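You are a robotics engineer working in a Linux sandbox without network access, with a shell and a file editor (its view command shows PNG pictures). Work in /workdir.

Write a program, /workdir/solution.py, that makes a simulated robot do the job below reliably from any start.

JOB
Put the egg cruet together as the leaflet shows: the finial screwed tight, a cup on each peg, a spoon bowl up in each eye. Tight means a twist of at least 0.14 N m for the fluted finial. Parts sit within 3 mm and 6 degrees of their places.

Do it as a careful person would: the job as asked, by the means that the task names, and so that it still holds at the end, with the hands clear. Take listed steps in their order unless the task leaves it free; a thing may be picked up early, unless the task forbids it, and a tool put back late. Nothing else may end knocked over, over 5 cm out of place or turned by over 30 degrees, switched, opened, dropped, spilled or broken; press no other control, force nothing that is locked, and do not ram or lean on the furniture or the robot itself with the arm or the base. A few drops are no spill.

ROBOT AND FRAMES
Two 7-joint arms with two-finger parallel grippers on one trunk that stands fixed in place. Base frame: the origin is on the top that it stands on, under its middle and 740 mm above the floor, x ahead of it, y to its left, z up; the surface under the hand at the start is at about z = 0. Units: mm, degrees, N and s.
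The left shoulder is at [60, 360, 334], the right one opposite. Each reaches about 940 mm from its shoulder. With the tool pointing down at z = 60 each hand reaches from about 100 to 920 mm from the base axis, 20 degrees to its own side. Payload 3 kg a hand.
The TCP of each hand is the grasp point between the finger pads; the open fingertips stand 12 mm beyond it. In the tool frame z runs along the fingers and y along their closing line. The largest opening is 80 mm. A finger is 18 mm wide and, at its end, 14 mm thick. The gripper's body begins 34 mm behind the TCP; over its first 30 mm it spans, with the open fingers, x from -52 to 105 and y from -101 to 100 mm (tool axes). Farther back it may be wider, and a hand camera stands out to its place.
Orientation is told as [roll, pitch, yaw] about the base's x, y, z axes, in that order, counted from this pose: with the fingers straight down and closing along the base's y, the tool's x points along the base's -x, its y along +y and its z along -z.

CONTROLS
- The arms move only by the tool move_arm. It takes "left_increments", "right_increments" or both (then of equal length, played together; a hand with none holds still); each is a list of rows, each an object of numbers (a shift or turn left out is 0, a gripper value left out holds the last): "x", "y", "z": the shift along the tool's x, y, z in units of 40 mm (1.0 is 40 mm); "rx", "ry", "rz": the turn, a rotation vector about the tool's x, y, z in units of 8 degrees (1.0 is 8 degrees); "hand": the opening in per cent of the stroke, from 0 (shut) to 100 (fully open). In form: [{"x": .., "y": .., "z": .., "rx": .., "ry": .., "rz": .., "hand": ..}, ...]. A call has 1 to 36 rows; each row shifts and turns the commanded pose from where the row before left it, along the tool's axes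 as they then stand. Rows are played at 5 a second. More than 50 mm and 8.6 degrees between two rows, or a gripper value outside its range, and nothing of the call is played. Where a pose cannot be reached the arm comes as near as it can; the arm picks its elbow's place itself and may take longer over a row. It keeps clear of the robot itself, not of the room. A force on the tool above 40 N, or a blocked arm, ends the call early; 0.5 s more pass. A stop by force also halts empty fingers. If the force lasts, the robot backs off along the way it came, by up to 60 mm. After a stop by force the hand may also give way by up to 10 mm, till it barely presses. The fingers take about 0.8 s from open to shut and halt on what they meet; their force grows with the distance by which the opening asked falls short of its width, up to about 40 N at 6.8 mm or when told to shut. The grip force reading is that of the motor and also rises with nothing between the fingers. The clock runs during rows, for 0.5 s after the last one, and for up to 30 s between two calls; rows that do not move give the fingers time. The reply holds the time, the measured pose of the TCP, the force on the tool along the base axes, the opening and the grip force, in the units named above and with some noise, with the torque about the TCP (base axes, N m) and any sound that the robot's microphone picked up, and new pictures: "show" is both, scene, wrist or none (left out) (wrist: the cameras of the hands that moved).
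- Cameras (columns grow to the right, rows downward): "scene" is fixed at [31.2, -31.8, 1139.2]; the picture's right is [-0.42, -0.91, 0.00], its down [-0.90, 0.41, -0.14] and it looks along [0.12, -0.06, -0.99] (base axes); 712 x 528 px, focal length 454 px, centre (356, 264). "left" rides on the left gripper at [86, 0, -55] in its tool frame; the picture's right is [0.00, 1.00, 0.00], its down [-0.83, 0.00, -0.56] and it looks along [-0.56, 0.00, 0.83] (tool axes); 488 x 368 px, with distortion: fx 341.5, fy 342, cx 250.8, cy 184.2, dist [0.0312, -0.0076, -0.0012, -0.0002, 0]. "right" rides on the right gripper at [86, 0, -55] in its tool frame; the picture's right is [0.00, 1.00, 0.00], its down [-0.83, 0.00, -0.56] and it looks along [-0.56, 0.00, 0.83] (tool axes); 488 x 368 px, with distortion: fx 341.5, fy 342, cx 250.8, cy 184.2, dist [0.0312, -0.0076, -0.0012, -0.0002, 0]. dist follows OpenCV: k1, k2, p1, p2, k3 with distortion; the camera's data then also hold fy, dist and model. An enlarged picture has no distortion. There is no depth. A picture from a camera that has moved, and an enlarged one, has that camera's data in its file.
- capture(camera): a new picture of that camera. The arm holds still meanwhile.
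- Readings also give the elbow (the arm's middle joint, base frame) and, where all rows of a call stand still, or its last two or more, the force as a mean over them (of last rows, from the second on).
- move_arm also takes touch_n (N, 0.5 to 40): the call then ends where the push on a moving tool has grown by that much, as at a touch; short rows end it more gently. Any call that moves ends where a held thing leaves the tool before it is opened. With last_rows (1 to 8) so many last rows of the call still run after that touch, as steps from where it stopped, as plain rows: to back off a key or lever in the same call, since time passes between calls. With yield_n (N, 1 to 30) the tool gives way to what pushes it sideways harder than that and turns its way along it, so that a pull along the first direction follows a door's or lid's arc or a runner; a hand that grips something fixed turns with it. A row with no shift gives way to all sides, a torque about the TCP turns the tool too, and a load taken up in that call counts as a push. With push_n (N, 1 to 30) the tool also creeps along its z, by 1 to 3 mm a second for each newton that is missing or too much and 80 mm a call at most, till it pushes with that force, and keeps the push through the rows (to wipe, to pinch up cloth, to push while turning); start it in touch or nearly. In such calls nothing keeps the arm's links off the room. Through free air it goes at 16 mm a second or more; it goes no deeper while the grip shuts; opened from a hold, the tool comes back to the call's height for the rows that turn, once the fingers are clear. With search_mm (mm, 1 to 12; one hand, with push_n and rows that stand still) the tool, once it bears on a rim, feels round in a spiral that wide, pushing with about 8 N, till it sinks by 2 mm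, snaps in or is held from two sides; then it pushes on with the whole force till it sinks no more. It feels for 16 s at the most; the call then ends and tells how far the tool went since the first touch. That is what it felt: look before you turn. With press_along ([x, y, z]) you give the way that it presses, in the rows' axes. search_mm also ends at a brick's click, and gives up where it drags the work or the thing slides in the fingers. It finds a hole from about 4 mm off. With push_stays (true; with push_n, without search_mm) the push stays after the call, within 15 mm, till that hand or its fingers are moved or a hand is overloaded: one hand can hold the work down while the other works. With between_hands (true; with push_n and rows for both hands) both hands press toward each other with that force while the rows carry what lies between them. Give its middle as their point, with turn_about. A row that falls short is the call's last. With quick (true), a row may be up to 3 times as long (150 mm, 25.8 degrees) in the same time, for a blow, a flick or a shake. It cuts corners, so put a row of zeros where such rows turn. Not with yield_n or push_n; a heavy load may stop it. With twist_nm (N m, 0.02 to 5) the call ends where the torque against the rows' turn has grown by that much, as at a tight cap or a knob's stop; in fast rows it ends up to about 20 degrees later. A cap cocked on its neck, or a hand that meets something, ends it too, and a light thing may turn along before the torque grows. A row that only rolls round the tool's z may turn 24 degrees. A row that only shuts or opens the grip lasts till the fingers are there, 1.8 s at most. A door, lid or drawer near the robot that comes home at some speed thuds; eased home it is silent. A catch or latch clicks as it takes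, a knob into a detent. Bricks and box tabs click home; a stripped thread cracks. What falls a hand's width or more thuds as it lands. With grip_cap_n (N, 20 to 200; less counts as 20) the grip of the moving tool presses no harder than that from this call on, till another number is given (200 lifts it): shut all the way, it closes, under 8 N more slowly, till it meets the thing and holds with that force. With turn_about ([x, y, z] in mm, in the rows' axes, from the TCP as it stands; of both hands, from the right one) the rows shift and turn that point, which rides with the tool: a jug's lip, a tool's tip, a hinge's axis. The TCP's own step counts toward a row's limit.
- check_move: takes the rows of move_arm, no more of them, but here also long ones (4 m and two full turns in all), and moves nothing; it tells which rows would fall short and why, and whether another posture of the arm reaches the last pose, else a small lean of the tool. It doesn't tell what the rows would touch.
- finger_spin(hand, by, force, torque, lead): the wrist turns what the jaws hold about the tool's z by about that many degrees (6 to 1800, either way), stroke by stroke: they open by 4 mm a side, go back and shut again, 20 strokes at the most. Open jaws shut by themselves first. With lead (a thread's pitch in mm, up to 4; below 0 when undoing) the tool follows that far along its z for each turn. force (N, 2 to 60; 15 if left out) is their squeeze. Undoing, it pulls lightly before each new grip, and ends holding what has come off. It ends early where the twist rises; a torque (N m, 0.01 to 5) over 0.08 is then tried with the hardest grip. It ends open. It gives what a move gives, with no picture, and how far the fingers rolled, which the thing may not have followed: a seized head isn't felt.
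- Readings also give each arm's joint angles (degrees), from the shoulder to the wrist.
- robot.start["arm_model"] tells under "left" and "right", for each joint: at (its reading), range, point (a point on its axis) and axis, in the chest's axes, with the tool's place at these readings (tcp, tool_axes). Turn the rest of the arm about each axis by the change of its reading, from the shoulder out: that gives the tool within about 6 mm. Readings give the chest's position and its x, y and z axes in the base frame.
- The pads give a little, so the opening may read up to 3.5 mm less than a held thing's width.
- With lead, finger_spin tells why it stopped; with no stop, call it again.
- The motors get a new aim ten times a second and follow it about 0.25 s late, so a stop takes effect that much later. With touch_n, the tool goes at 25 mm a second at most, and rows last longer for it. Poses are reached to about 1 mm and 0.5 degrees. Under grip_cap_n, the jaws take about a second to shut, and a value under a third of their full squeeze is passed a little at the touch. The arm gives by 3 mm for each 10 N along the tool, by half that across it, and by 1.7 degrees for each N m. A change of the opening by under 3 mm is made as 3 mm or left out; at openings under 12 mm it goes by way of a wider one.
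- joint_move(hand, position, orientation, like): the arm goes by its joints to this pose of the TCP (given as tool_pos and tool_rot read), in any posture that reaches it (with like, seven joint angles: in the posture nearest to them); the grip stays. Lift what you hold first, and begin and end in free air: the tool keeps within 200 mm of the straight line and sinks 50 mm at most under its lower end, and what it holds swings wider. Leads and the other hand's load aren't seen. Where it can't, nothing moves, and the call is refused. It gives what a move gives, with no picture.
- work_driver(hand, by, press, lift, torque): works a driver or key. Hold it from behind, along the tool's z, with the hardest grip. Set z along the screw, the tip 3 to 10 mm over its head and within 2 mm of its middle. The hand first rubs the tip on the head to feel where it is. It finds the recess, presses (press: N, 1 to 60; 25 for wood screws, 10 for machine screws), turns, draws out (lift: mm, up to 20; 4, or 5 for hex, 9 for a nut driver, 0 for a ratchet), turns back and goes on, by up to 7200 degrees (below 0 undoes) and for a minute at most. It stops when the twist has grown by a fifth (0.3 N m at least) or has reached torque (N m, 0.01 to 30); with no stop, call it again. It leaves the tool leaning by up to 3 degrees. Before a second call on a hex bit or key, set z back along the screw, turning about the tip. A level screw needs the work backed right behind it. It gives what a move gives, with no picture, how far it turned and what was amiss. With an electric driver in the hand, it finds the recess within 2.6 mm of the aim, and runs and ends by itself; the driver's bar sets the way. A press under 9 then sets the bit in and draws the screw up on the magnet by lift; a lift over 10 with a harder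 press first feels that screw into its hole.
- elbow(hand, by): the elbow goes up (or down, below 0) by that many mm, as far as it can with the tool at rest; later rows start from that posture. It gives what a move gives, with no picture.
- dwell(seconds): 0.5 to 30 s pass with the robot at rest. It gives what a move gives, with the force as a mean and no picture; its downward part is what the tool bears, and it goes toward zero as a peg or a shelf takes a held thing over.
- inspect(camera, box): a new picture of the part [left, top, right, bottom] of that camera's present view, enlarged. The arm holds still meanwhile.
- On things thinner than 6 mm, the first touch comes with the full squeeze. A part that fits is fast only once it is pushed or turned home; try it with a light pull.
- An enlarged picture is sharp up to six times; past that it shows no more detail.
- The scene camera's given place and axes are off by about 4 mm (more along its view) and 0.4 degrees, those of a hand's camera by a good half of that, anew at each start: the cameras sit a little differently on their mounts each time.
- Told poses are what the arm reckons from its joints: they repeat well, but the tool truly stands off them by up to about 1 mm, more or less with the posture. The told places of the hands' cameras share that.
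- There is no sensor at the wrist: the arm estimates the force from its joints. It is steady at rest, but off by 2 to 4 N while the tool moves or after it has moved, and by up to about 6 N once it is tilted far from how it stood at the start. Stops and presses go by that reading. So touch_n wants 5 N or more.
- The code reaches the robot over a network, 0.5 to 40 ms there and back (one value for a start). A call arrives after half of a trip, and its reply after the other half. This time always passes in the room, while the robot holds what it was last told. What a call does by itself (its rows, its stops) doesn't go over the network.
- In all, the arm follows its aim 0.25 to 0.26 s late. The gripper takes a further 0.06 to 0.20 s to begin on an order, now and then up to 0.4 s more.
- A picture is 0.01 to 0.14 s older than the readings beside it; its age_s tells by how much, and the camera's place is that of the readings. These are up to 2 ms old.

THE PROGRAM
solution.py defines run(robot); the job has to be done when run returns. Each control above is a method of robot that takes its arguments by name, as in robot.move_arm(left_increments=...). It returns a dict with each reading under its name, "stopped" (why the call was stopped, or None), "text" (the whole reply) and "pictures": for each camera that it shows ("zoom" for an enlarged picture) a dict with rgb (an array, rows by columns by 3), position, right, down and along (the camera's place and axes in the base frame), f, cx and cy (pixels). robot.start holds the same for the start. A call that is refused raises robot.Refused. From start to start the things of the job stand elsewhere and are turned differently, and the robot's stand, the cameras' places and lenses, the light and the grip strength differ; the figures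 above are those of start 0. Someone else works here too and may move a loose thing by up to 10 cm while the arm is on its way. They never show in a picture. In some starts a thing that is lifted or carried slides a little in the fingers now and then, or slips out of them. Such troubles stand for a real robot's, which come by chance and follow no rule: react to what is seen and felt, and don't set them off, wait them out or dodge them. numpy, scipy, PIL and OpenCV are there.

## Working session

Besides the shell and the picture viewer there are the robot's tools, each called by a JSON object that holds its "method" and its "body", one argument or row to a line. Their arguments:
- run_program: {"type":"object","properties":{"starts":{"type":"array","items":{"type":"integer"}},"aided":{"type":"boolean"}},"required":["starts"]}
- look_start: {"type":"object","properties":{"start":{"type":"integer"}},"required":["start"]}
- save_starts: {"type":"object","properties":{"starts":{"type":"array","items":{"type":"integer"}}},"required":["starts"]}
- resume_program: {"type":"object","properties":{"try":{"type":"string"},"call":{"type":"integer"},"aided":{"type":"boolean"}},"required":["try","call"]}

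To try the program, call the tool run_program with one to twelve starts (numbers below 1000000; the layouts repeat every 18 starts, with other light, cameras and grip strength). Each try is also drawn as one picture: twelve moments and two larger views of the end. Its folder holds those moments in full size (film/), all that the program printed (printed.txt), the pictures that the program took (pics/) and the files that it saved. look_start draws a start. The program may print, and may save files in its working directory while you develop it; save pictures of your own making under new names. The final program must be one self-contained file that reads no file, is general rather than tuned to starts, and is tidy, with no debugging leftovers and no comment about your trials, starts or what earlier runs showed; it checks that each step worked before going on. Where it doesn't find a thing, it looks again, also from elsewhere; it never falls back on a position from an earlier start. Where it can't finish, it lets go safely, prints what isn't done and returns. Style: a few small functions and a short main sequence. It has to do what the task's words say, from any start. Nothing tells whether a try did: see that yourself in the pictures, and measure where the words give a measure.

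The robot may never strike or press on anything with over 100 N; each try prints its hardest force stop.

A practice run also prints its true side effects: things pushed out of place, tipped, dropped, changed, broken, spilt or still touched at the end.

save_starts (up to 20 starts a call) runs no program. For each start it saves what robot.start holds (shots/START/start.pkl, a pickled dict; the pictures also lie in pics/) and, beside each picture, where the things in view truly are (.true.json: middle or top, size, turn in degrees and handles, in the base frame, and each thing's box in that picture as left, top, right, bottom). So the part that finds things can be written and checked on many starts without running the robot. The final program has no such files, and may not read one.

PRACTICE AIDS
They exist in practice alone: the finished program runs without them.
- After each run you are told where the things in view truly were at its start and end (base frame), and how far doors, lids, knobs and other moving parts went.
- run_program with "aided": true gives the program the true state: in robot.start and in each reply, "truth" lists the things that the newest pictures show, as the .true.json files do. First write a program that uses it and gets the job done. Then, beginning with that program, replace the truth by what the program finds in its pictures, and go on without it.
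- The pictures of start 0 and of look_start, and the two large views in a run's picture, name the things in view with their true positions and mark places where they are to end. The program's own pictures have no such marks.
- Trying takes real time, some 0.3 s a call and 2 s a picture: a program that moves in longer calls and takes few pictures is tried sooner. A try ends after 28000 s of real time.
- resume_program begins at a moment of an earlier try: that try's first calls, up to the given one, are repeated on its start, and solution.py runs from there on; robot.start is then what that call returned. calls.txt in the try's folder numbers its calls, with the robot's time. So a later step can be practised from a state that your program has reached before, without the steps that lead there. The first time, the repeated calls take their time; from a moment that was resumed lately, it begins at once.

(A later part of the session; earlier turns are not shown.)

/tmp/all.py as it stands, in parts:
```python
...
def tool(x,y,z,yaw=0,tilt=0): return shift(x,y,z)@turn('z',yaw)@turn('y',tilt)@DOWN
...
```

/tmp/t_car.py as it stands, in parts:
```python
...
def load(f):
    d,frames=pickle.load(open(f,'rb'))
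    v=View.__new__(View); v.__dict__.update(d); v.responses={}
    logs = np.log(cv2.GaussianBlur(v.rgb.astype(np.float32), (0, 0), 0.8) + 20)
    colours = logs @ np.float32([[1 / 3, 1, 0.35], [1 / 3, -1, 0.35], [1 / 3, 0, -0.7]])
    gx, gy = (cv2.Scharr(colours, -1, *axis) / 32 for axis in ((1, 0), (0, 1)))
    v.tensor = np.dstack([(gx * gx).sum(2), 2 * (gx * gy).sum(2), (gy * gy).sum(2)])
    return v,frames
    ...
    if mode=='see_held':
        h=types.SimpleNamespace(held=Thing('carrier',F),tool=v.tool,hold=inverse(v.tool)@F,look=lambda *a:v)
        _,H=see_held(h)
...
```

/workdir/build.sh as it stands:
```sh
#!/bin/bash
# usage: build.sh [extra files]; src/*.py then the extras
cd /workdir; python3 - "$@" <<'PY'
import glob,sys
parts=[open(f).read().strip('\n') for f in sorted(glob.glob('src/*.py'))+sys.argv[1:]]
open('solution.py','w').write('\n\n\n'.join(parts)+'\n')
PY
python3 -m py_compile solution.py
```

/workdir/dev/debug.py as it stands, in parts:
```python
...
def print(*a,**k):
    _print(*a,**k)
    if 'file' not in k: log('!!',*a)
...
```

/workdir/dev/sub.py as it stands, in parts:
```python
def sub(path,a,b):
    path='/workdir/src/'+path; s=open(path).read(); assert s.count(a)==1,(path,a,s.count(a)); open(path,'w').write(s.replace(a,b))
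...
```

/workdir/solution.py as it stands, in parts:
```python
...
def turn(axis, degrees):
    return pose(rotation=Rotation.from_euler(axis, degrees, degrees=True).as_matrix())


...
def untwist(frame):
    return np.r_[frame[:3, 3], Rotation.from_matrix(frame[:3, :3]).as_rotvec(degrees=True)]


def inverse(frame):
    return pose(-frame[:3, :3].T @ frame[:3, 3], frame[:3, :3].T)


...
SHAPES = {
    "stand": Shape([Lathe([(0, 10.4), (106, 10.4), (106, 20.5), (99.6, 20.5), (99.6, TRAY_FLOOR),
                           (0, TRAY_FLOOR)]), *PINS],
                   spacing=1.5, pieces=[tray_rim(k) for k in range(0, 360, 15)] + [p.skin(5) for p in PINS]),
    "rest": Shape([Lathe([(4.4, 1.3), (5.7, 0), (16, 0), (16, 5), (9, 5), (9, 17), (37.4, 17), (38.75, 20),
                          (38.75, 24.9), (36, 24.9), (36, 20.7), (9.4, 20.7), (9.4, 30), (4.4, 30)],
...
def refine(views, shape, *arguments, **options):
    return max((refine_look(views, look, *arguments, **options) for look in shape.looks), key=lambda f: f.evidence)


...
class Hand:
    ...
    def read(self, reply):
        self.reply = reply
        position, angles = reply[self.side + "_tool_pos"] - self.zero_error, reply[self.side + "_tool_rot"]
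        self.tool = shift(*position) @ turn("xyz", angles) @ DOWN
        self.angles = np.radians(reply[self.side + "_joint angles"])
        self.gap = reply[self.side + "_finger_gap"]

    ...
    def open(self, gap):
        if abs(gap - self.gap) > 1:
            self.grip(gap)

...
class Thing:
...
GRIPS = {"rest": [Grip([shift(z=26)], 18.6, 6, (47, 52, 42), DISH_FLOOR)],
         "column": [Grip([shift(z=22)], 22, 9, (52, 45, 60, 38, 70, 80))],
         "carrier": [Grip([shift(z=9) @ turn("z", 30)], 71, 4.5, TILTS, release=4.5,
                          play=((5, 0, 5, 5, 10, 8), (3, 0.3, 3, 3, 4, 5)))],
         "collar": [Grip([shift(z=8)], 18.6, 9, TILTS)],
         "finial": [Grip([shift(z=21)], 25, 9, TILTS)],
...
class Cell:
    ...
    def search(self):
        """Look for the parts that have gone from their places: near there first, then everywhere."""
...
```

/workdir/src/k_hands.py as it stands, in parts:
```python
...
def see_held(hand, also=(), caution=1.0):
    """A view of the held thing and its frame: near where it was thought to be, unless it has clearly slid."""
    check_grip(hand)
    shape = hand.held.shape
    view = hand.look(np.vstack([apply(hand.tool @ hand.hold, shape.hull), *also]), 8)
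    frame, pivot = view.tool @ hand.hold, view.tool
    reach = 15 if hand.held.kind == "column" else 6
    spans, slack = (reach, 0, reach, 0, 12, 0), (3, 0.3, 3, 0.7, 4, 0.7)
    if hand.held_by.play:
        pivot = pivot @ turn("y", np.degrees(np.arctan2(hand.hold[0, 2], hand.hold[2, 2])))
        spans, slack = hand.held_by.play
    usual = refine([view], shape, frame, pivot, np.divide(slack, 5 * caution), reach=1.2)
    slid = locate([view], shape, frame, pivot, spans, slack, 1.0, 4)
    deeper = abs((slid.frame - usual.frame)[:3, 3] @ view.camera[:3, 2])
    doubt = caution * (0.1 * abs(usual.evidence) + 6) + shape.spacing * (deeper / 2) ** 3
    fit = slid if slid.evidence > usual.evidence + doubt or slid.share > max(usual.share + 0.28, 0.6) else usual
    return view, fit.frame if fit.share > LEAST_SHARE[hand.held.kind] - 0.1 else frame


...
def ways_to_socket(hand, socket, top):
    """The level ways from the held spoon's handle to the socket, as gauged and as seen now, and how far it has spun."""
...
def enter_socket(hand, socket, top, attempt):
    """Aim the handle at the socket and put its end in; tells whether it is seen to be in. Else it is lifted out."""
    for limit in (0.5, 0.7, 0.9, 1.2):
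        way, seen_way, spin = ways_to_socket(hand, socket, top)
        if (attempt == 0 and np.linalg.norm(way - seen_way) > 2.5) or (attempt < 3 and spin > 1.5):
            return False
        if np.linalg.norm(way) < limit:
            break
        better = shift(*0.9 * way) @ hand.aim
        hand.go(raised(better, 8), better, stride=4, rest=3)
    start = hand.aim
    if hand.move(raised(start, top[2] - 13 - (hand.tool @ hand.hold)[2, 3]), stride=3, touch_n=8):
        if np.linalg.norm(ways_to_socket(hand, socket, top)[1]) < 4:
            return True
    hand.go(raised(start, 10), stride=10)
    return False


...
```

```bash
cd /workdir && cp solution.py /tmp/sol_051.py && python3 - <<'EOF'
import sys; sys.path.insert(0,'dev')
from sub import sub
sub('k_hands.py','''    spans, slack = (reach, 0, reach, 0, 12, 0), (3, 0.3, 3, 0.7, 4, 0.7)
    if hand.held_by.play:
''','''    spans, slack = hand.held_by.play or ((reach, 0, reach, 0, 12, 0), (3, 0.3, 3, 0.7, 4, 0.7))
    likely = np.divide(slack, 5 * caution)
    if hand.held_by.play:
''')
sub('k_hands.py','''        spans, slack = hand.held_by.play
''','''        likely[5] = slack[5]
''')
sub('k_hands.py','np.divide(slack, 5 * caution), reach=1.2)','likely, reach=1.2)')
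sub('k_hands.py','spin > 1.5','spin > 2.5')
EOF
./build.sh; grep -n "def see_held" -A20 solution.py; cat > /tmp/t_sp3.py <<'EOF'
import sys,glob,pickle,time,types,re
sys.path.insert(0,'/workdir'); sys.path.insert(0,'/tmp')
import numpy as np, cv2
import solution as S, sol_051 as O
from solution import *
exec(open('/tmp/t_car.py').read().split('def load')[1].split('S.check_grip')[0].join(['def load','']))
S.check_grip=O.check_grip=lambda h:None
from multiprocessing import Pool
jobs=[]
for d in sorted(glob.glob('/workdir/runs/04[029]_start*')+glob.glob('/workdir/runs/051_start*')):
    gap=None; calls=[]
    for l in open(d+'/log.txt'):
        m=re.search(r'take gap (\S+)',l)
        if m: gap=float(m[1]); calls=[]
        if 'see_held spoon' in l: calls.append(int(l[1:].split()[0]))
        if 'gauge_spoon' in l: calls=[]
        m=re.search(r'seen_in_seat bowl d \[([^\]]*)\]',l)
        if m and calls and gap>10: jobs.append((d,gap,[calls[0],calls[-1]],float(m[1].split()[5]))); calls=[]
def work(j):
    d,gap,calls,final=j; res=[]
    for g in calls:
        v,(F,G)=load('%s/o%03d_see_held_spoon.pkl'%(d,g))
        h=types.SimpleNamespace(held=Thing('spoon',F),held_by=GRIPS['spoon'][1],tool=v.tool,hold=inverse(v.tool)@F,look=lambda *a:v)
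        b=see_held(h)[1]
        a=refine([v],SHAPES['spoon'],F,v.tool@turn("y", np.degrees(np.arctan2(h.hold[0, 2], h.hold[2, 2]))),np.divide(h.held_by.play[1],5),reach=1.2).frame
        res+=[untwist(inverse(F)@b)[5],np.linalg.norm((inverse(a)@b)[:2,3])]
    return d[-12:],calls[0],final,res
with Pool(2) as p: R=list(p.imap(work,jobs))
print(len(R),'(yaw, tip change) at first and last look')
for r in R:
    if abs(r[2])>2 or abs(r[3][0])>1.8 or max(r[3][1],r[3][3])>0.6: print(r[0],r[1],'final',r[2],np.round(r[3],1))
EOF
timeout 570 python3 /tmp/t_sp3.py
```

```text
1352:def see_held(hand, also=(), caution=1.0):
1353-    """A view of the held thing and its frame: near where it was thought to be, unless it has clearly slid."""
1354-    check_grip(hand)
1355-    shape = hand.held.shape
1356-    view = hand.look(np.vstack([apply(hand.tool @ hand.hold, shape.hull), *also]), 8)
1357-    frame, pivot = view.tool @ hand.hold, view.tool
1358-    reach = 15 if hand.held.kind == "column" else 6
1359-    spans, slack = hand.held_by.play or ((reach, 0, reach, 0, 12, 0), (3, 0.3, 3, 0.7, 4, 0.7))
1360-    likely = np.divide(slack, 5 * caution)
1361-    if hand.held_by.play:
1362-        pivot = pivot @ turn("y", np.degrees(np.arctan2(hand.hold[0, 2], hand.hold[2, 2])))
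1363-        likely[5] = slack[5]
1364-    usual = refine([view], shape, frame, pivot, likely, reach=1.2)
1365-    slid = locate([view], shape, frame, pivot, spans, slack, 1.0, 4)
1366-    deeper = abs((slid.frame - usual.frame)[:3, 3] @ view.camera[:3, 2])
1367-    doubt = caution * (0.1 * abs(usual.evidence) + 6) + shape.spacing * (deeper / 2) ** 3
1368-    fit = slid if slid.evidence > usual.evidence + doubt or slid.share > max(usual.share + 0.28, 0.6) else usual
1369-    return view, fit.frame if fit.share > LEAST_SHARE[hand.held.kind] - 0.1 else frame
1370-
1371-
1372-def measure_hold(hand, caution=1.0):
172 (yaw, tip change) at first and last look
040_start138 609 final 5.0 [2.8 0.4 2.5 0. ]
040_start138 719 final 5.4 [3.1 0.3 3.3 0.1]
040_start139 899 final -3.1 [-2.2  0.1 -2.4  0. ]
040_start141 790 final -1.8 [-2.   0.1 -1.7  0.2]
042_start163 685 final -0.1 [-2.4  0.  -0.6  0.1]
042_start165 833 final -5.8 [-4.8  0.3 -5.   0.5]
049_start198 685 final -6.3 [-5.3  0.8 -5.5  0.1]
049_start198 754 final -10.1 [-8.1  0.2 -7.9  1.2]
049_start201 789 final -7.7 [-3.9  0.5 -4.   0.1]
049_start204 762 final -2.8 [-2.6  0.5 -2.4  0.9]
051_start198 703 final 6.3 [2.4 0.  4.4 0.1]
051_start202 679 final -0.7 [ 0.2  0.  -0.2  0.7]
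051_start229 662 final -0.1 [0.7 1.9 0.8 0. ]
051_start230 702 final -3.2 [-1.8  0.1 -1.8  0. ]
```

```bash
cd /workdir && python3 - <<'EOF'
import sys; sys.path.insert(0,'dev')
from sub import sub
sub('k_hands.py','''    for limit in (0.5, 0.7, 0.9, 1.2):
''','''    most_spin = 2 if attempt < 3 else np.inf
    for limit in (0.5, 0.7, 0.9, 1.2):
''')
sub('k_hands.py','''        if (attempt == 0 and np.linalg.norm(way - seen_way) > 2.5) or (attempt < 3 and spin > 2.5):
''','''        if spin > most_spin or (attempt == 0 and np.linalg.norm(way - seen_way) > 2.5):
''')
sub('k_hands.py','''        if np.linalg.norm(ways_to_socket(hand, socket, top)[1]) < 4:
''','''        _, seen_way, spin = ways_to_socket(hand, socket, top)
        if np.linalg.norm(seen_way) < 4 and spin < 1.5 * most_spin:
''')
EOF
./build.sh; awk 'length>120' solution.py; grep -n "def ways_to_socket" -A48 solution.py; sed -i "s/held=Thing('carrier',F),/held=Thing('carrier',F),held_by=GRIPS['carrier'][0],/" /tmp/t_car.py; timeout 400 python3 /tmp/t_car.py see_held | cut -c1-130; python3 -m pyflakes solution.py 2>/dev/null
```

```text
1460:def ways_to_socket(hand, socket, top):
1461-    """The level ways from the held spoon's handle to the socket, as gauged and as seen now, and how far it has spun."""
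1462-    view, seen = see_held(hand, [top])
1463-    gauged, known = view.tool @ hand.hold, shift(*top - socket.height * UP)
1464-    hide(view, [Thing("spoon", gauged)], 0.4)
1465-    fit = locate([view], socket, known, known, (2.5, 2.5, 0, 0, 0, 0), (2, 2, 0.1, 0, 0, 0), 0.4)
1466-    middle = (fit.frame if fit.share > 0.4 else known)[:3, 3]
1467-    ways = [(middle - apply(spoon, max(0, top[2] - spoon[2, 3]) * UP))[:2] for spoon in (gauged, seen)]
1468-    return *ways, abs(untwist(inverse(gauged) @ seen)[5])
1469-
1470-
1471-def enter_socket(hand, socket, top, attempt):
1472-    """Aim the handle at the socket and put its end in; tells whether it is seen to be in. Else it is lifted out."""
1473-    most_spin = 2 if attempt < 3 else np.inf
1474-    for limit in (0.5, 0.7, 0.9, 1.2):
1475-        way, seen_way, spin = ways_to_socket(hand, socket, top)
1476-        if spin > most_spin or (attempt == 0 and np.linalg.norm(way - seen_way) > 2.5):
1477-            return False
1478-        if np.linalg.norm(way) < limit:
1479-            break
1480-        better = shift(*0.9 * way) @ hand.aim
1481-        hand.go(raised(better, 8), better, stride=4, rest=3)
1482-    start = hand.aim
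1483-    if hand.move(raised(start, top[2] - 13 - (hand.tool @ hand.hold)[2, 3]), stride=3, touch_n=8):
1484-        _, seen_way, spin = ways_to_socket(hand, socket, top)
1485-        if np.linalg.norm(seen_way) < 4 and spin < 1.5 * most_spin:
1486-            return True
1487-    hand.go(raised(start, 10), stride=10)
1488-    return False
1489-
1490-
1491-def seat_spoon(cell, hand, seats, socket, height):
1492-    """Stand the held spoon in one of the seats, through the socket that ends at that height; gives that seat."""
1493-    space, drop = cell.scene.space(hand.held), min(SLIDES["spoon"], height - seats[0][2, 3] - 25)
1494-    for attempt in range(6):
1495-        gauge_spoon(cell, hand, seats[0])
1496-        goal = line_up(cell, hand, [raised(seat, drop) for seat in seats], height - seats[0][2, 3] - drop)
1497-        if enter_socket(hand, socket, np.r_[goal[:2, 3], height], attempt):
1498-            seat, tip = raised(goal, -drop), (hand.aim @ hand.hold)[2, 3]
1499-            tools = [raised(hand.aim, seat[2, 3] + left - tip) for left in np.linspace(min(4, drop), drop, 7)]
1500-            free = [tool for tool in tools if space.round_hand(tool, hand.held_by.released) > 5]
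1501-            hand.move((free + tools[-1:])[0], stride=5, touch_n=8)
1502-            let_go(cell, hand, seat)
1503-            return seat
1504-    raise Trouble("the spoon does not go in")
1505-
1506-
1507-# ---------------------------------------------------------------- the job
1508-
042_start156 old [ 0.9  1.  -0.3  0.3  0.1 -0.1] new [ 0.9  1.  -0.3  0.4  0.1 -0.1] share 0.82 -> 0.82 4.3s
042_start157 old [ 0.4  0.1 -0.1  0.2 -0.4  0.1] new [ 0.3  0.1 -0.   0.  -0.4  0.1] share 0.81 -> 0.81 4.3s
042_start158 old [ 0.1 -0.4 -0.1  0.2 -0.3 -0.1] new [ 0.1 -0.4 -0.1  0.2 -0.3 -0.1] share 0.72 -> 0.73 4.3s
042_start159 old [-0.1 -0.3 -0.3  0.  -0.3 -0. ] new [-0.1 -0.2 -0.3 -0.1 -0.3  0. ] share 0.77 -> 0.77 4.3s
042_start160 old [ 0.7  0.4  0.7  0.2 -0.  -0. ] new [ 0.7  0.4  0.5  0.2 -0.  -0. ] share 0.77 -> 0.76 4.2s
042_start161 old [ 0.6  0.2 -0.1  0.3 -0.4 -0.1] new [ 0.6  0.2 -0.1  0.1 -0.4 -0.1] share 0.80 -> 0.80 4.2s
042_start162 old [ 0.8  0.2 -0.4  0.2 -0.1  0.2] new [ 0.8  0.2 -0.2 -0.1 -0.3  0.3] share 0.82 -> 0.81 4.1s
042_start163 old [-0.2 -0.1  0.7  0.5 -0.2  0. ] new [-0.2 -0.1  0.6  0.2 -0.1  0. ] share 0.83 -> 0.83 4.3s
042_start164 old [-0.2  0.3 -0.5  0.2 -0.3  0.1] new [-0.2  0.3 -0.5  0.2 -0.3  0.1] share 0.73 -> 0.73 4.3s
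042_start165 old [ 0.6  0.6 -0.8  0.3 -0.3  0.3] new [ 0.6  0.5 -0.6  0.5 -0.2  0.2] share 0.84 -> 0.84 4.3s
042_start166 old [-0.1  0.1 -0.5  0.6 -0.4  0.1] new [-0.2  0.  -0.4  0.6 -0.2  0.1] share 0.72 -> 0.72 4.3s
042_start167 old [ 0.   0.2 -3.8  0.4 -0.1 -2. ] new [-0.   0.1 -2.9  0.4 -0.3 -2. ] share 0.79 -> 0.79 4.3s
049_start198 old [-0.2  0.2 -0.1  0.3 -0.1 -0.3] new [-0.2  0.1 -0.1  0.4  0.  -0.4] share 0.82 -> 0.82 4.3s
049_start199 old [ 0.6 -0.1  0.   0.4 -0.6  0. ] new [ 0.6 -0.   0.   0.4 -0.6  0. ] share 0.81 -> 0.81 4.1s
049_start201 old [ 0.2  0.2  0.3  0.1 -0.6  0.1] new [ 0.2  0.2  0.3  0.1 -0.4  0. ] share 0.88 -> 0.87 4.2s
049_start202 old [-0.6 -0.2 -3.3  0.6 -0.2 -1.6] new [-0.4 -0.3 -4.1 -0.1  0.2 -4.9] share 0.63 -> 0.79 4.3s
049_start203 old [-0.   0.3  0.1  0.2 -0.3 -0.4] new [-0.   0.3  0.   0.5  0.1 -0.5] share 0.74 -> 0.74 4.2s
049_start204 old [ 0.3  0.5 -0.7  0.6 -0.4 -0. ] new [ 0.3  0.4 -0.5  0.6 -0.1 -0.1] share 0.83 -> 0.83 4.3s
049_start205 old [ 0.7  0.7 -0.5  0.3 -0.3 -0.2] new [ 0.7  0.7 -0.4  0.5 -0.1 -0.2] share 0.74 -> 0.75 4.2s
049_start206 old [ 0.4  0.5 -0.5  0.6  0.1  0.1] new [ 0.4  0.5 -0.4  0.6  0.2  0. ] share 0.81 -> 0.81 4.3s
049_start208 old [ 0.6  0.3 -2.   0.7 -1.5  2.8] new [ 0.4  0.5 -2.   0.5 -0.4  3.9] share 0.74 -> 0.77 4.2s
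049_start211 old [-0.2 -0.  -0.2  0.5 -0.7  0.2] new [-0.2 -0.1 -0.2  0.4 -0.4  0.2] share 0.77 -> 0.78 4.2s
049_start213 old [-0.3  0.4 -0.3 -0.1 -0.  -0.2] new [-0.3  0.4 -0.3 -0.2 -0.1 -0.2] share 0.86 -> 0.86 4.3s
049_start214 old [ 0.2  0.3 -0.4  0.5 -0.1  0.1] new [ 0.2  0.3 -0.3  0.5 -0.1  0.1] share 0.79 -> 0.79 4.3s
```

```bash
cd /workdir && ./build.sh && grep -c "pickle\|STATE" solution.py; cp solution.py dev/solution_052.py; rm -rf /tmp/src_052; cp -r src /tmp/src_052; ls -d runs/*_start{235,237,240,241,242,244,249,250,252,254,261,263} 2>/dev/null
```

```text
0
```

{"method": "run_program", "body": {
  "starts": [235,237,240,241,242,244,249,250,252,254,261,263]
}}

```text
start 235: the program ran to its end; ended at 1512 s after 798 calls; force stops 0; side effects: none; picture: runs/052_start235/film.png
truly, at the start (base frame, mm): spoon rest middle [450.0, 40.0, 24.0], turned -90.0 degrees; cream column middle [320.0, 46.0, 29.0], turned -151.0 degrees; spoon carrier middle [446.0, -324.0, 17.0], turned -71.0 degrees; plated egg cup middle [246.0, 224.0, 36.0], turned -100.0 degrees; egg spoon middle [254.0, -365.0, 65.0], turned -90.0 degrees; egg spoon middle [254.0, -415.0, 65.0], turned -90.0 degrees; plated egg cup middle [366.0, 123.0, 36.0], turned 175.0 degrees; egg spoon middle [254.0, -465.0, 65.0], turned -90.0 degrees; plated egg cup middle [331.0, 237.0, 36.0], turned 89.0 degrees; egg spoon middle [314.0, -366.0, 65.0], turned -90.0 degrees; plated egg cup middle [482.0, 263.0, 36.0], turned -47.0 degrees; egg spoon middle [314.0, -415.0, 65.0], turned -90.0 degrees; plated egg cup middle [400.0, 323.0, 18.0], turned -1.0 degrees; egg spoon middle [314.0, -465.0, 65.0], turned -90.0 degrees; fluted finial middle [355.0, -280.0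, 29.0], turned -90.0 degrees; cruet leaflet middle [628.0, -97.0, 133.0], turned -88.0 degrees
truly, at the end (base frame, mm): spoon rest middle [355.0, -120.0, 40.0], turned -60.0 degrees; cream column middle [355.0, -120.0, 75.0], turned -61.0 degrees; spoon carrier middle [355.0, -119.0, 103.0], turned 30.0 degrees; plated egg cup middle [290.0, -158.0, 52.0], turned 158.0 degrees; egg spoon middle [370.0, -145.0, 101.0], turned 30.0 degrees; plated egg cup middle [421.0, -157.0, 52.0], turned -11.0 degrees; egg spoon middle [325.0, -119.0, 101.0], turned -90.0 degrees; plated egg cup middle [355.0, -196.0, 52.0], turned 159.0 degrees; egg spoon middle [340.0, -145.0, 101.0], turned -30.0 degrees; plated egg cup middle [290.0, -81.0, 52.0], turned -167.0 degrees; egg spoon middle [370.0, -93.0, 101.0], turned 150.0 degrees; plated egg cup middle [420.0, -83.0, 52.0], turned -46.0 degrees; egg spoon middle [385.0, -118.0, 101.0], turned 90.0 degrees; plated egg cup middle [356.0, -44.0, 52.0], turned 121.0 degrees; egg spoon middle [341.0, -93.0, 101.0], turned -149.0 degrees; fluted finial middle [355.0, -120.0, 146.0], turned -50.0 degrees
Trying anew: the cup is not where it was seen

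start 237: the program ran to its end; ended at 1188 s after 407 calls; force stops 0; side effects: none; picture: runs/052_start237/film.png
truly, at the start (base frame, mm): spoon rest middle [450.0, 40.0, 24.0], turned -90.0 degrees; cream column middle [328.0, 49.0, 29.0], turned 47.0 degrees; spoon carrier middle [450.0, -280.0, 17.0], turned -90.0 degrees; black collar middle [186.0, 244.0, 9.0], turned -85.0 degrees; plated egg cup middle [174.0, 2.0, 27.0], turned 109.0 degrees; egg spoon middle [254.0, -365.0, 65.0], turned -90.0 degrees; plated egg cup middle [130.0, 94.0, 27.0], turned -132.0 degrees; egg spoon middle [254.0, -415.0, 65.0], turned -90.0 degrees; plated egg cup middle [350.0, 135.0, 36.0], turned -90.0 degrees; egg spoon middle [254.0, -465.0, 65.0], turned -90.0 degrees; plated egg cup middle [492.0, 197.0, 36.0], turned -163.0 degrees; egg spoon middle [314.0, -366.0, 65.0], turned -90.0 degrees; plated egg cup middle [501.0, 275.0, 36.0], turned -23.0 degrees; egg spoon middle [314.0, -415.0, 65.0], turned -90.0 degrees; plated egg cup middle [417.0, 250.0, 36.0], turned 144.0 degrees; egg spoon middle [314.0, -465.0, 65.0], turned -90.0 degrees
truly, at the end (base frame, mm): spoon rest middle [355.0, -119.0, 40.0], turned -73.0 degrees; cream column middle [355.0, -120.0, 75.0], turned 17.0 degrees; spoon carrier middle [355.0, -120.0, 103.0], turned -90.0 degrees; black collar middle [143.0, 294.0, 9.0], turned -85.0 degrees; plated egg cup middle [174.0, 2.0, 27.0], turned 109.0 degrees; egg spoon middle [254.0, -365.0, 65.0], turned -90.0 degrees; plated egg cup middle [130.0, 94.0, 27.0], turned -132.0 degrees; egg spoon middle [254.0, -415.0, 65.0], turned -90.0 degrees; plated egg cup middle [350.0, 135.0, 36.0], turned -90.0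 degrees; egg spoon middle [254.0, -465.0, 65.0], turned -90.0 degrees; plated egg cup middle [492.0, 197.0, 36.0], turned -163.0 degrees; egg spoon middle [314.0, -366.0, 65.0], turned -90.0 degrees; plated egg cup middle [501.0, 275.0, 36.0], turned -23.0 degrees; egg spoon middle [314.0, -415.0, 65.0], turned -90.0 degrees; plated egg cup middle [417.0, 250.0, 36.0], turned 144.0 degrees; egg spoon middle [314.0, -465.0, 65.0], turned -90.0 degrees
Trying anew: the collar is not where it was seen
Trying anew: the collar could not be taken
Trying anew: the collar could not be taken
Trying anew: the collar could not be taken
Trying anew: the collar could not be taken
Trying anew: the collar could not be taken
Trying anew: the collar could not be taken
Giving up: the collar could not be taken. Not done: placing the collar, placing the finial, tightening the finial, placing the cups, placing the spoons.

start 240: the program ran to its end; ended at 1133 s after 578 calls; force stops 0; side effects: none; picture: runs/052_start240/film.png
truly, at the start (base frame, mm): spoon rest middle [450.0, 40.0, 24.0], turned -90.0 degrees; cream column middle [375.0, 68.0, 29.0], turned -19.0 degrees; spoon carrier middle [434.0, -321.0, 17.0], turned -151.0 degrees; black collar middle [274.0, 7.0, 16.0], turned 8.0 degrees; plated egg cup middle [214.0, 45.0, 36.0], turned -30.0 degrees; egg spoon middle [254.0, -365.0, 65.0], turned -90.0 degrees; plated egg cup middle [244.0, 266.0, 36.0], turned -77.0 degrees; egg spoon middle [254.0, -415.0, 65.0], turned -90.0 degrees; plated egg cup middle [375.0, 324.0, 19.0], turned -10.0 degrees; egg spoon middle [254.0, -465.0, 65.0], turned -90.0 degrees; plated egg cup middle [350.0, 220.0, 36.0], turned -90.0 degrees; egg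 spoon middle [314.0, -366.0, 65.0], turned -90.0 degrees; plated egg cup middle [476.0, 325.0, 19.0], turned 3.0 degrees; egg spoon middle [314.0, -415.0, 65.0], turned -90.0 degrees; plated egg cup middle [535.0, 177.0, 19.0], turned -77.0 degrees; egg spoon middle [314.0, -465.0, 65.0], turned -90.0 degrees
truly, at the end (base frame, mm): spoon rest middle [354.0, -120.0, 40.0], turned -74.0 degrees; cream column middle [356.0, -120.0, 75.0], turned -16.0 degrees; spoon carrier middle [355.0, -119.0, 103.0], turned -90.0 degrees; black collar middle [355.0, -121.0, 118.0], turned 24.0 degrees; plated egg cup middle [290.0, -82.0, 52.0], turned 46.0 degrees; egg spoon middle [254.0, -365.0, 65.0], turned -90.0 degrees; plated egg cup middle [421.0, -158.0, 52.0], turned -92.0 degrees; egg spoon middle [254.0, -415.0, 65.0], turned -90.0 degrees; plated egg cup middle [355.0, -196.0, 52.0], turned -6.0 degrees; egg spoon middle [254.0, -465.0, 65.0], turned -90.0 degrees; plated egg cup middle [420.0, -82.0, 52.0], turned -120.0 degrees; egg spoon middle [314.0, -366.0, 65.0], turned -90.0 degrees; plated egg cup middle [355.0, -44.0, 52.0], turned 156.0 degrees; egg spoon middle [314.0, -415.0, 65.0], turned -90.0 degrees; plated egg cup middle [409.0, 220.0, 27.0], turned 91.0 degrees; egg spoon middle [314.0, -465.0, 65.0], turned -90.0 degrees
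Trying anew: the fingers met something at the cup
Trying anew: the right hand did not get through: stopped in row 3 (right hand): the held thing left the tool; the commanded pose is now the measured one
Trying anew: there is no way to place the cup as it is held
Trying anew: there is no way to place the cup as it is held
Trying anew: there is no way to place the cup as it is held
Trying anew: there is no way to place the cup as it is held
Trying anew: there is no way to place the cup as it is held
Giving up: there is no way to place the cup as it is held. Not done: placing the cups, placing the spoons.

start 241: the program ran to its end; ended at 1635 s after 858 calls; force stops 0; side effects: none; picture: runs/052_start241/film.png
truly, at the start (base frame, mm): spoon rest middle [450.0, 40.0, 24.0], turned -90.0 degrees; cream column middle [349.0, 55.0, 29.0], turned 83.0 degrees; spoon carrier middle [476.0, -336.0, 17.0], turned -87.0 degrees; egg spoon middle [254.0, -365.0, 65.0], turned -90.0 degrees; plated egg cup middle [214.0, 13.0, 36.0], turned 179.0 degrees; egg spoon middle [254.0, -415.0, 65.0], turned -90.0 degrees; plated egg cup middle [549.0, 173.0, 18.0], turned -88.0 degrees; egg spoon middle [254.0, -465.0, 65.0], turned -90.0 degrees; plated egg cup middle [319.0, 241.0, 36.0], turned -70.0 degrees; egg spoon middle [314.0, -366.0, 65.0], turned -90.0 degrees; plated egg cup middle [398.0, 155.0, 36.0], turned -13.0 degrees; egg spoon middle [314.0, -415.0, 65.0], turned -90.0 degrees; plated egg cup middle [488.0, 316.0, 19.0], turned -39.0 degrees; egg spoon middle [314.0, -465.0, 65.0], turned -90.0 degrees; fluted finial middle [325.0, -315.0, 22.0], turned 85.0 degrees; cruet leaflet middle [630.0, -120.0, 133.0], turned -90.0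 degrees
truly, at the end (base frame, mm): spoon rest middle [355.0, -120.0, 40.0], turned -73.0 degrees; cream column middle [355.0, -121.0, 75.0], turned 69.0 degrees; spoon carrier middle [355.0, -119.0, 103.0], turned 31.0 degrees; plated egg cup middle [289.0, -82.0, 52.0], turned 43.0 degrees; egg spoon middle [370.0, -145.0, 101.0], turned 29.0 degrees; plated egg cup middle [356.0, -196.0, 52.0], turned 46.0 degrees; egg spoon middle [326.0, -120.0, 101.0], turned -91.0 degrees; plated egg cup middle [290.0, -158.0, 52.0], turned 0.0 degrees; egg spoon middle [341.0, -146.0, 101.0], turned -30.0 degrees; plated egg cup middle [420.0, -159.0, 52.0], turned -86.0 degrees; egg spoon middle [369.0, -94.0, 101.0], turned 149.0 degrees; plated egg cup middle [421.0, -83.0, 52.0], turned -43.0 degrees; egg spoon middle [386.0, -119.0, 101.0], turned 89.0 degrees; plated egg cup middle [355.0, -45.0, 52.0], turned 77.0 degrees; egg spoon middle [340.0, -94.0, 101.0], turned -150.0 degrees; fluted finial middle [355.0, -120.0, 146.0], turned 23.0 degrees
Trying anew: the fingers met something at the finial

start 242: the program ran to its end; ended at 1505 s after 809 calls; force stops 0; side effects: none; picture: runs/052_start242/film.png
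truly, at the start (base frame, mm): spoon rest middle [450.0, 140.0, 24.0], turned -90.0 degrees; cream column middle [330.0, 148.0, 29.0], turned -144.0 degrees; spoon carrier middle [472.0, -210.0, 17.0], turned 3.0 degrees; black collar middle [257.0, 199.0, 16.0], turned -81.0 degrees; plated egg cup middle [166.0, 136.0, 27.0], turned 26.0 degrees; egg spoon middle [254.0, -265.0, 65.0], turned -90.0 degrees; plated egg cup middle [245.0, 356.0, 36.0], turned -147.0 degrees; egg spoon middle [254.0, -315.0, 65.0], turned -90.0 degrees; plated egg cup middle [354.0, 212.0, 36.0], turned 171.0 degrees; egg spoon middle [254.0, -365.0, 65.0], turned -90.0 degrees; plated egg cup middle [394.0, 354.0, 36.0], turned 174.0 degrees; egg spoon middle [314.0, -266.0, 65.0], turned -90.0 degrees; plated egg cup middle [487.0, 235.0, 36.0], turned 130.0 degrees; egg spoon middle [314.0, -315.0, 65.0], turned -90.0 degrees; plated egg cup middle [536.0, 261.0, 19.0], turned 51.0 degrees; egg spoon middle [314.0, -365.0, 65.0], turned -90.0 degrees
truly, at the end (base frame, mm): spoon rest middle [355.0, -20.0, 40.0], turned -60.0 degrees; cream column middle [355.0, -20.0, 75.0], turned -174.0 degrees; spoon carrier middle [355.0, -20.0, 103.0], turned 151.0 degrees; plated egg cup middle [289.0, -59.0, 52.0], turned -108.0 degrees; egg spoon middle [370.0, -45.0, 101.0], turned 28.0 degrees; plated egg cup middle [289.0, 19.0, 52.0], turned -12.0 degrees; egg spoon middle [326.0, -20.0, 101.0], turned -89.0 degrees; plated egg cup middle [421.0, 18.0, 52.0], turned 171.0 degrees; egg spoon middle [341.0, -45.0, 101.0], turned -30.0 degrees; plated egg cup middle [421.0, -58.0, 52.0], turned 116.0 degrees; egg spoon middle [370.0, 7.0, 101.0], turned 150.0 degrees; plated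 egg cup middle [356.0, -96.0, 52.0], turned 25.0 degrees; egg spoon middle [384.0, -19.0, 101.0], turned 91.0 degrees; plated egg cup middle [356.0, 55.0, 52.0], turned -117.0 degrees; egg spoon middle [339.0, 5.0, 101.0], turned -149.0 degrees; fluted finial middle [355.0, -20.0, 146.0], turned -26.0 degrees
Trying anew: the cup is not in the fingers (opening 31.4 mm)
Trying anew: the spoon is not in the fingers (opening 0.0 mm)

start 244: the program ran to its end; ended at 1517 s after 772 calls; force stops 0; side effects: none; picture: runs/052_start244/film.png
truly, at the start (base frame, mm): spoon rest middle [450.0, 40.0, 24.0], turned -90.0 degrees; cream column middle [378.0, 28.0, 29.0], turned -173.0 degrees; spoon carrier middle [418.0, -302.0, 17.0], turned 13.0 degrees; black collar middle [274.0, 72.0, 16.0], turned 51.0 degrees; plated egg cup middle [171.0, 209.0, 19.0], turned -165.0 degrees; egg spoon middle [254.0, -365.0, 65.0], turned -90.0 degrees; plated egg cup middle [215.0, 256.0, 36.0], turned 26.0 degrees; egg spoon middle [254.0, -415.0, 65.0], turned -90.0 degrees; plated egg cup middle [454.0, 163.0, 36.0], turned -167.0 degrees; egg spoon middle [254.0, -465.0, 65.0], turned -90.0 degrees; plated egg cup middle [323.0, 218.0, 36.0], turned 104.0 degrees; egg spoon middle [314.0, -366.0, 65.0], turned -90.0 degrees; plated egg cup middle [396.0, 233.0, 36.0], turned -84.0 degrees; egg spoon middle [314.0, -415.0, 65.0], turned -90.0 degrees; plated egg cup middle [483.0, 242.0, 36.0], turned -159.0 degrees; egg spoon middle [314.0, -465.0, 65.0], turned -90.0 degrees
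truly, at the end (base frame, mm): spoon rest middle [355.0, -120.0, 40.0], turned -71.0 degrees; cream column middle [354.0, -120.0, 75.0], turned -154.0 degrees; spoon carrier middle [355.0, -120.0, 103.0], turned 90.0 degrees; black collar middle [355.0, -120.0, 118.0], turned 43.0 degrees; plated egg cup middle [290.0, -158.0, 52.0], turned 109.0 degrees; egg spoon middle [369.0, -146.0, 101.0], turned 30.0 degrees; plated egg cup middle [355.0, -44.0, 52.0], turned 161.0 degrees; egg spoon middle [325.0, -119.0, 101.0], turned -90.0 degrees; plated egg cup middle [421.0, -158.0, 52.0], turned 178.0 degrees; egg spoon middle [340.0, -145.0, 101.0], turned -30.0 degrees; plated egg cup middle [421.0, -83.0, 52.0], turned 164.0 degrees; egg spoon middle [370.0, -94.0, 101.0], turned 150.0 degrees; plated egg cup middle [355.0, -196.0, 52.0], turned -55.0 degrees; egg spoon middle [385.0, -120.0, 101.0], turned 90.0 degrees; plated egg cup middle [289.0, -81.0, 52.0], turned -169.0 degrees; egg spoon middle [340.0, -94.0, 101.0], turned -150.0 degrees

start 249: the program ran to its end; ended at 1475 s after 786 calls; force stops 0; side effects: none; picture: runs/052_start249/film.png
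truly, at the start (base frame, mm): spoon rest middle [450.0, 240.0, 24.0], turned -90.0 degrees; cream column middle [321.0, 215.0, 29.0], turned -36.0 degrees; spoon carrier middle [466.0, -106.0, 17.0], turned -76.0 degrees; black collar middle [115.0, 207.0, 7.0], turned -137.0 degrees; plated egg cup middle [258.0, 522.0, 18.0], turned -4.0 degrees; egg spoon middle [254.0, -165.0, 65.0], turned -90.0 degrees; plated egg cup middle [231.0, 312.0, 36.0], turned 177.0 degrees; egg spoon middle [254.0, -215.0, 65.0], turned -90.0 degrees; plated egg cup middle [318.0, 306.0, 36.0], turned -93.0 degrees; egg spoon middle [254.0, -265.0, 65.0], turned -90.0 degrees; plated egg cup middle [497.0, 525.0, 19.0], turned 90.0 degrees; egg spoon middle [314.0, -166.0, 65.0], turned -90.0 degrees; plated egg cup middle [426.0, 317.0, 36.0], turned -163.0 degrees; egg spoon middle [314.0, -215.0, 65.0], turned -90.0 degrees; plated egg cup middle [471.0, 408.0, 36.0], turned -177.0 degrees; egg spoon middle [314.0, -265.0, 65.0], turned -90.0 degrees
truly, at the end (base frame, mm): spoon rest middle [355.0, 80.0, 40.0], turned -59.0 degrees; cream column middle [355.0, 81.0, 75.0], turned 84.0 degrees; spoon carrier middle [355.0, 80.0, 103.0], turned 30.0 degrees; black collar middle [355.0, 80.0, 118.0], turned -137.0 degrees; plated egg cup middle [421.0, 41.0, 52.0], turned 45.0 degrees; egg spoon middle [370.0, 54.0, 101.0], turned 30.0 degrees; plated egg cup middle [289.0, 119.0, 52.0], turned -2.0 degrees; egg spoon middle [326.0, 80.0, 101.0], turned -90.0 degrees; plated egg cup middle [355.0, 156.0, 52.0], turned -18.0 degrees; egg spoon middle [340.0, 54.0, 101.0], turned -30.0 degrees; plated egg cup middle [355.0, 4.0, 52.0], turned 136.0 degrees; egg spoon middle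 [371.0, 106.0, 101.0], turned 151.0 degrees; plated egg cup middle [290.0, 41.0, 52.0], turned 106.0 degrees; egg spoon middle [385.0, 80.0, 101.0], turned 90.0 degrees; plated egg cup middle [421.0, 118.0, 52.0], turned 153.0 degrees; egg spoon middle [341.0, 106.0, 101.0], turned -150.0 degrees

start 250: the program ran to its end; ended at 1580 s after 829 calls; force stops 0; side effects: none; picture: runs/052_start250/film.png
truly, at the start (base frame, mm): spoon rest middle [450.0, 40.0, 24.0], turned -90.0 degrees; cream column middle [502.0, -253.0, 29.0], turned -71.0 degrees; spoon carrier middle [433.0, -321.0, 17.0], turned -180.0 degrees; plated egg cup middle [155.0, -4.0, 19.0], turned 87.0 degrees; egg spoon middle [254.0, -365.0, 65.0], turned -90.0 degrees; plated egg cup middle [252.0, 265.0, 36.0], turned 81.0 degrees; egg spoon middle [254.0, -415.0, 65.0], turned -90.0 degrees; plated egg cup middle [395.0, 182.0, 36.0], turned -179.0 degrees; egg spoon middle [254.0, -465.0, 65.0], turned -90.0 degrees; plated egg cup middle [365.0, 263.0, 36.0], turned 27.0 degrees; egg spoon middle [314.0, -366.0, 65.0], turned -90.0 degrees; plated egg cup middle [479.0, 210.0, 36.0], turned -84.0 degrees; egg spoon middle [314.0, -415.0, 65.0], turned -90.0 degrees; plated egg cup middle [451.0, 331.0, 19.0], turned 174.0 degrees; egg spoon middle [314.0, -465.0, 65.0], turned -90.0 degrees; fluted finial middle [501.0, -32.0, 22.0], turned 144.0 degrees
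truly, at the end (base frame, mm): spoon rest middle [355.0, -120.0, 40.0], turned -74.0 degrees; cream column middle [355.0, -120.0, 75.0], turned 155.0 degrees; spoon carrier middle [355.0, -120.0, 103.0], turned -91.0 degrees; plated egg cup middle [290.0, -158.0, 52.0], turned -36.0 degrees; egg spoon middle [369.0, -145.0, 101.0], turned 29.0 degrees; plated egg cup middle [421.0, -82.0, 52.0], turned 125.0 degrees; egg spoon middle [326.0, -120.0, 101.0], turned -91.0 degrees; plated egg cup middle [355.0, -196.0, 52.0], turned 151.0 degrees; egg spoon middle [340.0, -145.0, 101.0], turned -31.0 degrees; plated egg cup middle [421.0, -157.0, 52.0], turned -3.0 degrees; egg spoon middle [370.0, -94.0, 101.0], turned 149.0 degrees; plated egg cup middle [289.0, -82.0, 52.0], turned -98.0 degrees; egg spoon middle [386.0, -120.0, 101.0], turned 89.0 degrees; plated egg cup middle [355.0, -45.0, 52.0], turned -96.0 degrees; egg spoon middle [341.0, -93.0, 101.0], turned -150.0 degrees; fluted finial middle [355.0, -120.0, 146.0], turned 72.0 degrees

start 252: the program ran to its end; ended at 1507 s after 808 calls; force stops 0; side effects: none; picture: runs/052_start252/film.png
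truly, at the start (base frame, mm): spoon rest middle [450.0, 40.0, 24.0], turned -90.0 degrees; cream column middle [356.0, 79.0, 29.0], turned 113.0 degrees; spoon carrier middle [442.0, -339.0, 17.0], turned -66.0 degrees; black collar middle [97.0, 234.0, 7.0], turned -72.0 degrees; egg spoon middle [254.0, -365.0, 65.0], turned -90.0 degrees; plated egg cup middle [129.0, 158.0, 27.0], turned 52.0 degrees; egg spoon middle [254.0, -415.0, 65.0], turned -90.0 degrees; plated egg cup middle [438.0, 218.0, 36.0], turned -117.0 degrees; egg spoon middle [254.0, -465.0, 65.0], turned -90.0 degrees; plated egg cup middle [546.0, 273.0, 19.0], turned 4.0 degrees; egg spoon middle [314.0, -366.0, 65.0], turned -90.0 degrees; plated egg cup middle [481.0, 121.0, 36.0], turned 83.0 degrees; egg spoon middle [314.0, -415.0, 65.0], turned -90.0 degrees; plated egg cup middle [364.0, 200.0, 36.0], turned 132.0 degrees; egg spoon middle [314.0, -465.0, 65.0], turned -90.0 degrees; fluted finial middle [365.0, -328.0, 22.0], turned 37.0 degrees
truly, at the end (base frame, mm): spoon rest middle [355.0, -120.0, 40.0], turned -60.0 degrees; cream column middle [355.0, -120.0, 75.0], turned 172.0 degrees; spoon carrier middle [355.0, -119.0, 103.0], turned 30.0 degrees; plated egg cup middle [289.0, -81.0, 52.0], turned -175.0 degrees; egg spoon middle [370.0, -145.0, 101.0], turned 29.0 degrees; plated egg cup middle [289.0, -159.0, 52.0], turned -111.0 degrees; egg spoon middle [325.0, -120.0, 101.0], turned -89.0 degrees; plated egg cup middle [420.0, -158.0, 52.0], turned -132.0 degrees; egg spoon middle [340.0, -145.0, 101.0], turned -30.0 degrees; plated egg cup middle [355.0, -45.0, 52.0], turned -150.0 degrees; egg spoon middle [370.0, -94.0, 101.0], turned 150.0 degrees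; plated egg cup middle [421.0, -81.0, 52.0], turned 38.0 degrees; egg spoon middle [384.0, -120.0, 101.0], turned 90.0 degrees; plated egg cup middle [355.0, -196.0, 52.0], turned 86.0 degrees; egg spoon middle [340.0, -94.0, 101.0], turned -150.0 degrees; fluted finial middle [355.0, -120.0, 146.0], turned 39.0 degrees

start 254: the program ran to its end; ended at 1622 s after 853 calls; force stops 0; side effects: none; picture: runs/052_start254/film.png
truly, at the start (base frame, mm): spoon rest middle [464.0, 38.0, 24.0], turned 93.0 degrees; cream column middle [373.0, 15.0, 29.0], turned -54.0 degrees; spoon carrier middle [482.0, -313.0, 17.0], turned 6.0 degrees; black collar middle [284.0, 141.0, 16.0], turned 58.0 degrees; egg spoon middle [254.0, -365.0, 65.0], turned -90.0 degrees; plated egg cup middle [219.0, 226.0, 36.0], turned -172.0 degrees; egg spoon middle [254.0, -415.0, 65.0], turned -90.0 degrees; plated egg cup middle [332.0, 103.0, 36.0], turned 95.0 degrees; egg spoon middle [254.0, -465.0, 65.0], turned -90.0 degrees; plated egg cup middle [383.0, 249.0, 36.0], turned -91.0 degrees; egg spoon middle [314.0, -366.0, 65.0], turned -90.0 degrees; plated egg cup middle [501.0, 134.0, 36.0], turned -36.0 degrees; egg spoon middle [314.0, -415.0, 65.0], turned -90.0 degrees; plated egg cup middle [322.0, 274.0, 36.0], turned -10.0 degrees; egg spoon middle [314.0, -465.0, 65.0], turned -90.0 degrees; fluted finial middle [494.0, -34.0, 22.0], turned 152.0 degrees
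truly, at the end (base frame, mm): spoon rest middle [354.0, -120.0, 40.0], turned 127.0 degrees; cream column middle [355.0, -120.0, 75.0], turned -21.0 degrees; spoon carrier middle [355.0, -120.0, 103.0], turned 150.0 degrees; plated egg cup middle [290.0, -158.0, 52.0], turned 7.0 degrees; egg spoon middle [370.0, -146.0, 101.0], turned 30.0 degrees; plated egg cup middle [289.0, -82.0, 52.0], turned -52.0 degrees; egg spoon middle [325.0, -120.0, 101.0], turned -90.0 degrees; plated egg cup middle [355.0, -195.0, 52.0], turned 92.0 degrees; egg spoon middle [340.0, -145.0, 101.0], turned -30.0 degrees; plated egg cup middle [421.0, -157.0, 52.0], turned -147.0 degrees; egg spoon middle [370.0, -94.0, 101.0], turned 149.0 degrees; plated egg cup middle [356.0, -44.0, 52.0], turned -97.0 degrees; egg spoon middle [385.0, -120.0, 101.0], turned 89.0 degrees; plated egg cup middle [420.0, -82.0, 52.0], turned -56.0 degrees; egg spoon middle [339.0, -95.0, 101.0], turned -149.0 degrees; fluted finial middle [355.0, -120.0, 146.0], turned 24.0 degrees
Trying anew: the cup is not in the fingers (opening 0.0 mm)

start 261: the program ran to its end; ended at 1509 s after 816 calls; force stops 0; side effects: none; picture: runs/052_start261/film.png
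truly, at the start (base frame, mm): spoon rest middle [471.0, 58.0, 24.0], turned 162.0 degrees; cream column middle [381.0, 39.0, 29.0], turned -19.0 degrees; spoon carrier middle [439.0, -284.0, 17.0], turned -135.0 degrees; black collar middle [236.0, 78.0, 16.0], turned -84.0 degrees; plated egg cup middle [229.0, 276.0, 36.0], turned 178.0 degrees; egg spoon middle [254.0, -365.0, 65.0], turned -90.0 degrees; plated egg cup middle [142.0, 157.0, 27.0], turned -148.0 degrees; egg spoon middle [254.0, -415.0, 65.0], turned -90.0 degrees; plated egg cup middle [331.0, 150.0, 36.0], turned 2.0 degrees; egg spoon middle [254.0, -465.0, 65.0], turned -90.0 degrees; plated egg cup middle [420.0, 322.0, 19.0], turned 25.0 degrees; egg spoon middle [314.0, -366.0, 65.0], turned -90.0 degrees; plated egg cup middle [312.0, 55.0, 36.0], turned -175.0 degrees; egg spoon middle [314.0, -415.0, 65.0], turned -90.0 degrees; plated egg cup middle [354.0, 278.0, 36.0], turned 79.0 degrees; egg spoon middle [314.0, -465.0, 65.0], turned -90.0 degrees
truly, at the end (base frame, mm): spoon rest middle [355.0, -119.0, 40.0], turned 104.0 degrees; cream column middle [356.0, -120.0, 75.0], turned -7.0 degrees; spoon carrier middle [355.0, -119.0, 103.0], turned -28.0 degrees; plated egg cup middle [356.0, -195.0, 52.0], turned 119.0 degrees; egg spoon middle [371.0, -145.0, 101.0], turned 30.0 degrees; plated egg cup middle [290.0, -158.0, 52.0], turned 63.0 degrees; egg spoon middle [325.0, -121.0, 101.0], turned -90.0 degrees; plated egg cup middle [421.0, -157.0, 52.0], turned -59.0 degrees; egg spoon middle [341.0, -145.0, 101.0], turned -30.0 degrees; plated egg cup middle [355.0, -44.0, 52.0], turned -169.0 degrees; plated egg cup middle [289.0, -81.0, 52.0], turned -116.0 degrees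; egg spoon middle [385.0, -118.0, 101.0], turned 90.0 degrees; plated egg cup middle [420.0, -82.0, 52.0], turned 34.0 degrees; egg spoon middle [339.0, -93.0, 101.0], turned -148.0 degrees; fluted finial middle [355.0, -120.0, 146.0], turned 93.0 degrees
Trying anew: the left hand did not get through: stopped in row 4 (left hand): the held thing left the tool; the commanded pose is now the measured one

start 263: the program ran to its end; ended at 1425 s after 763 calls; force stops 0; side effects: none; picture: runs/052_start263/film.png
truly, at the start (base frame, mm): spoon rest middle [450.0, 140.0, 24.0], turned -90.0 degrees; cream column middle [327.0, 188.0, 29.0], turned -159.0 degrees; spoon carrier middle [450.0, -180.0, 17.0], turned -90.0 degrees; black collar middle [268.0, 375.0, 16.0], turned -136.0 degrees; plated egg cup middle [219.0, 159.0, 36.0], turned 39.0 degrees; egg spoon middle [254.0, -265.0, 65.0], turned -90.0 degrees; plated egg cup middle [136.0, 104.0, 27.0], turned 3.0 degrees; egg spoon middle [254.0, -315.0, 65.0], turned -90.0 degrees; plated egg cup middle [357.0, 295.0, 36.0], turned -148.0 degrees; egg spoon middle [254.0, -365.0, 65.0], turned -90.0 degrees; plated egg cup middle [549.0, 306.0, 19.0], turned 91.0 degrees; egg spoon middle [314.0, -266.0, 65.0], turned -90.0 degrees; plated egg cup middle [440.0, 235.0, 36.0], turned -90.0 degrees; egg spoon middle [314.0, -315.0, 65.0], turned -90.0 degrees; plated egg cup middle [459.0, 336.0, 36.0], turned 172.0 degrees; egg spoon middle [314.0, -365.0, 65.0], turned -90.0 degrees
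truly, at the end (base frame, mm): spoon rest middle [355.0, -20.0, 40.0], turned -60.0 degrees; cream column middle [355.0, -20.0, 75.0], turned -151.0 degrees; spoon carrier middle [356.0, -20.0, 103.0], turned -29.0 degrees; black collar middle [355.0, -20.0, 118.0], turned 120.0 degrees; plated egg cup middle [290.0, 18.0, 52.0], turned 144.0 degrees; egg spoon middle [372.0, -45.0, 101.0], turned 30.0 degrees; plated egg cup middle [289.0, -58.0, 52.0], turned -147.0 degrees; egg spoon middle [326.0, -20.0, 101.0], turned -89.0 degrees; plated egg cup middle [356.0, 56.0, 52.0], turned -74.0 degrees; egg spoon middle [341.0, -46.0, 101.0], turned -30.0 degrees; plated egg cup middle [355.0, -96.0, 52.0], turned 154.0 degrees; egg spoon middle [369.0, 6.0, 101.0], turned 151.0 degrees; plated egg cup middle [421.0, 18.0, 52.0], turned -90.0 degrees; egg spoon middle [386.0, -19.0, 101.0], turned 90.0 degrees; plated egg cup middle [420.0, -59.0, 52.0], turned 140.0 degrees; egg spoon middle [340.0, 5.0, 101.0], turned -149.0 degrees
Trying anew: the carrier is not in the fingers (opening 0.0 mm)
```

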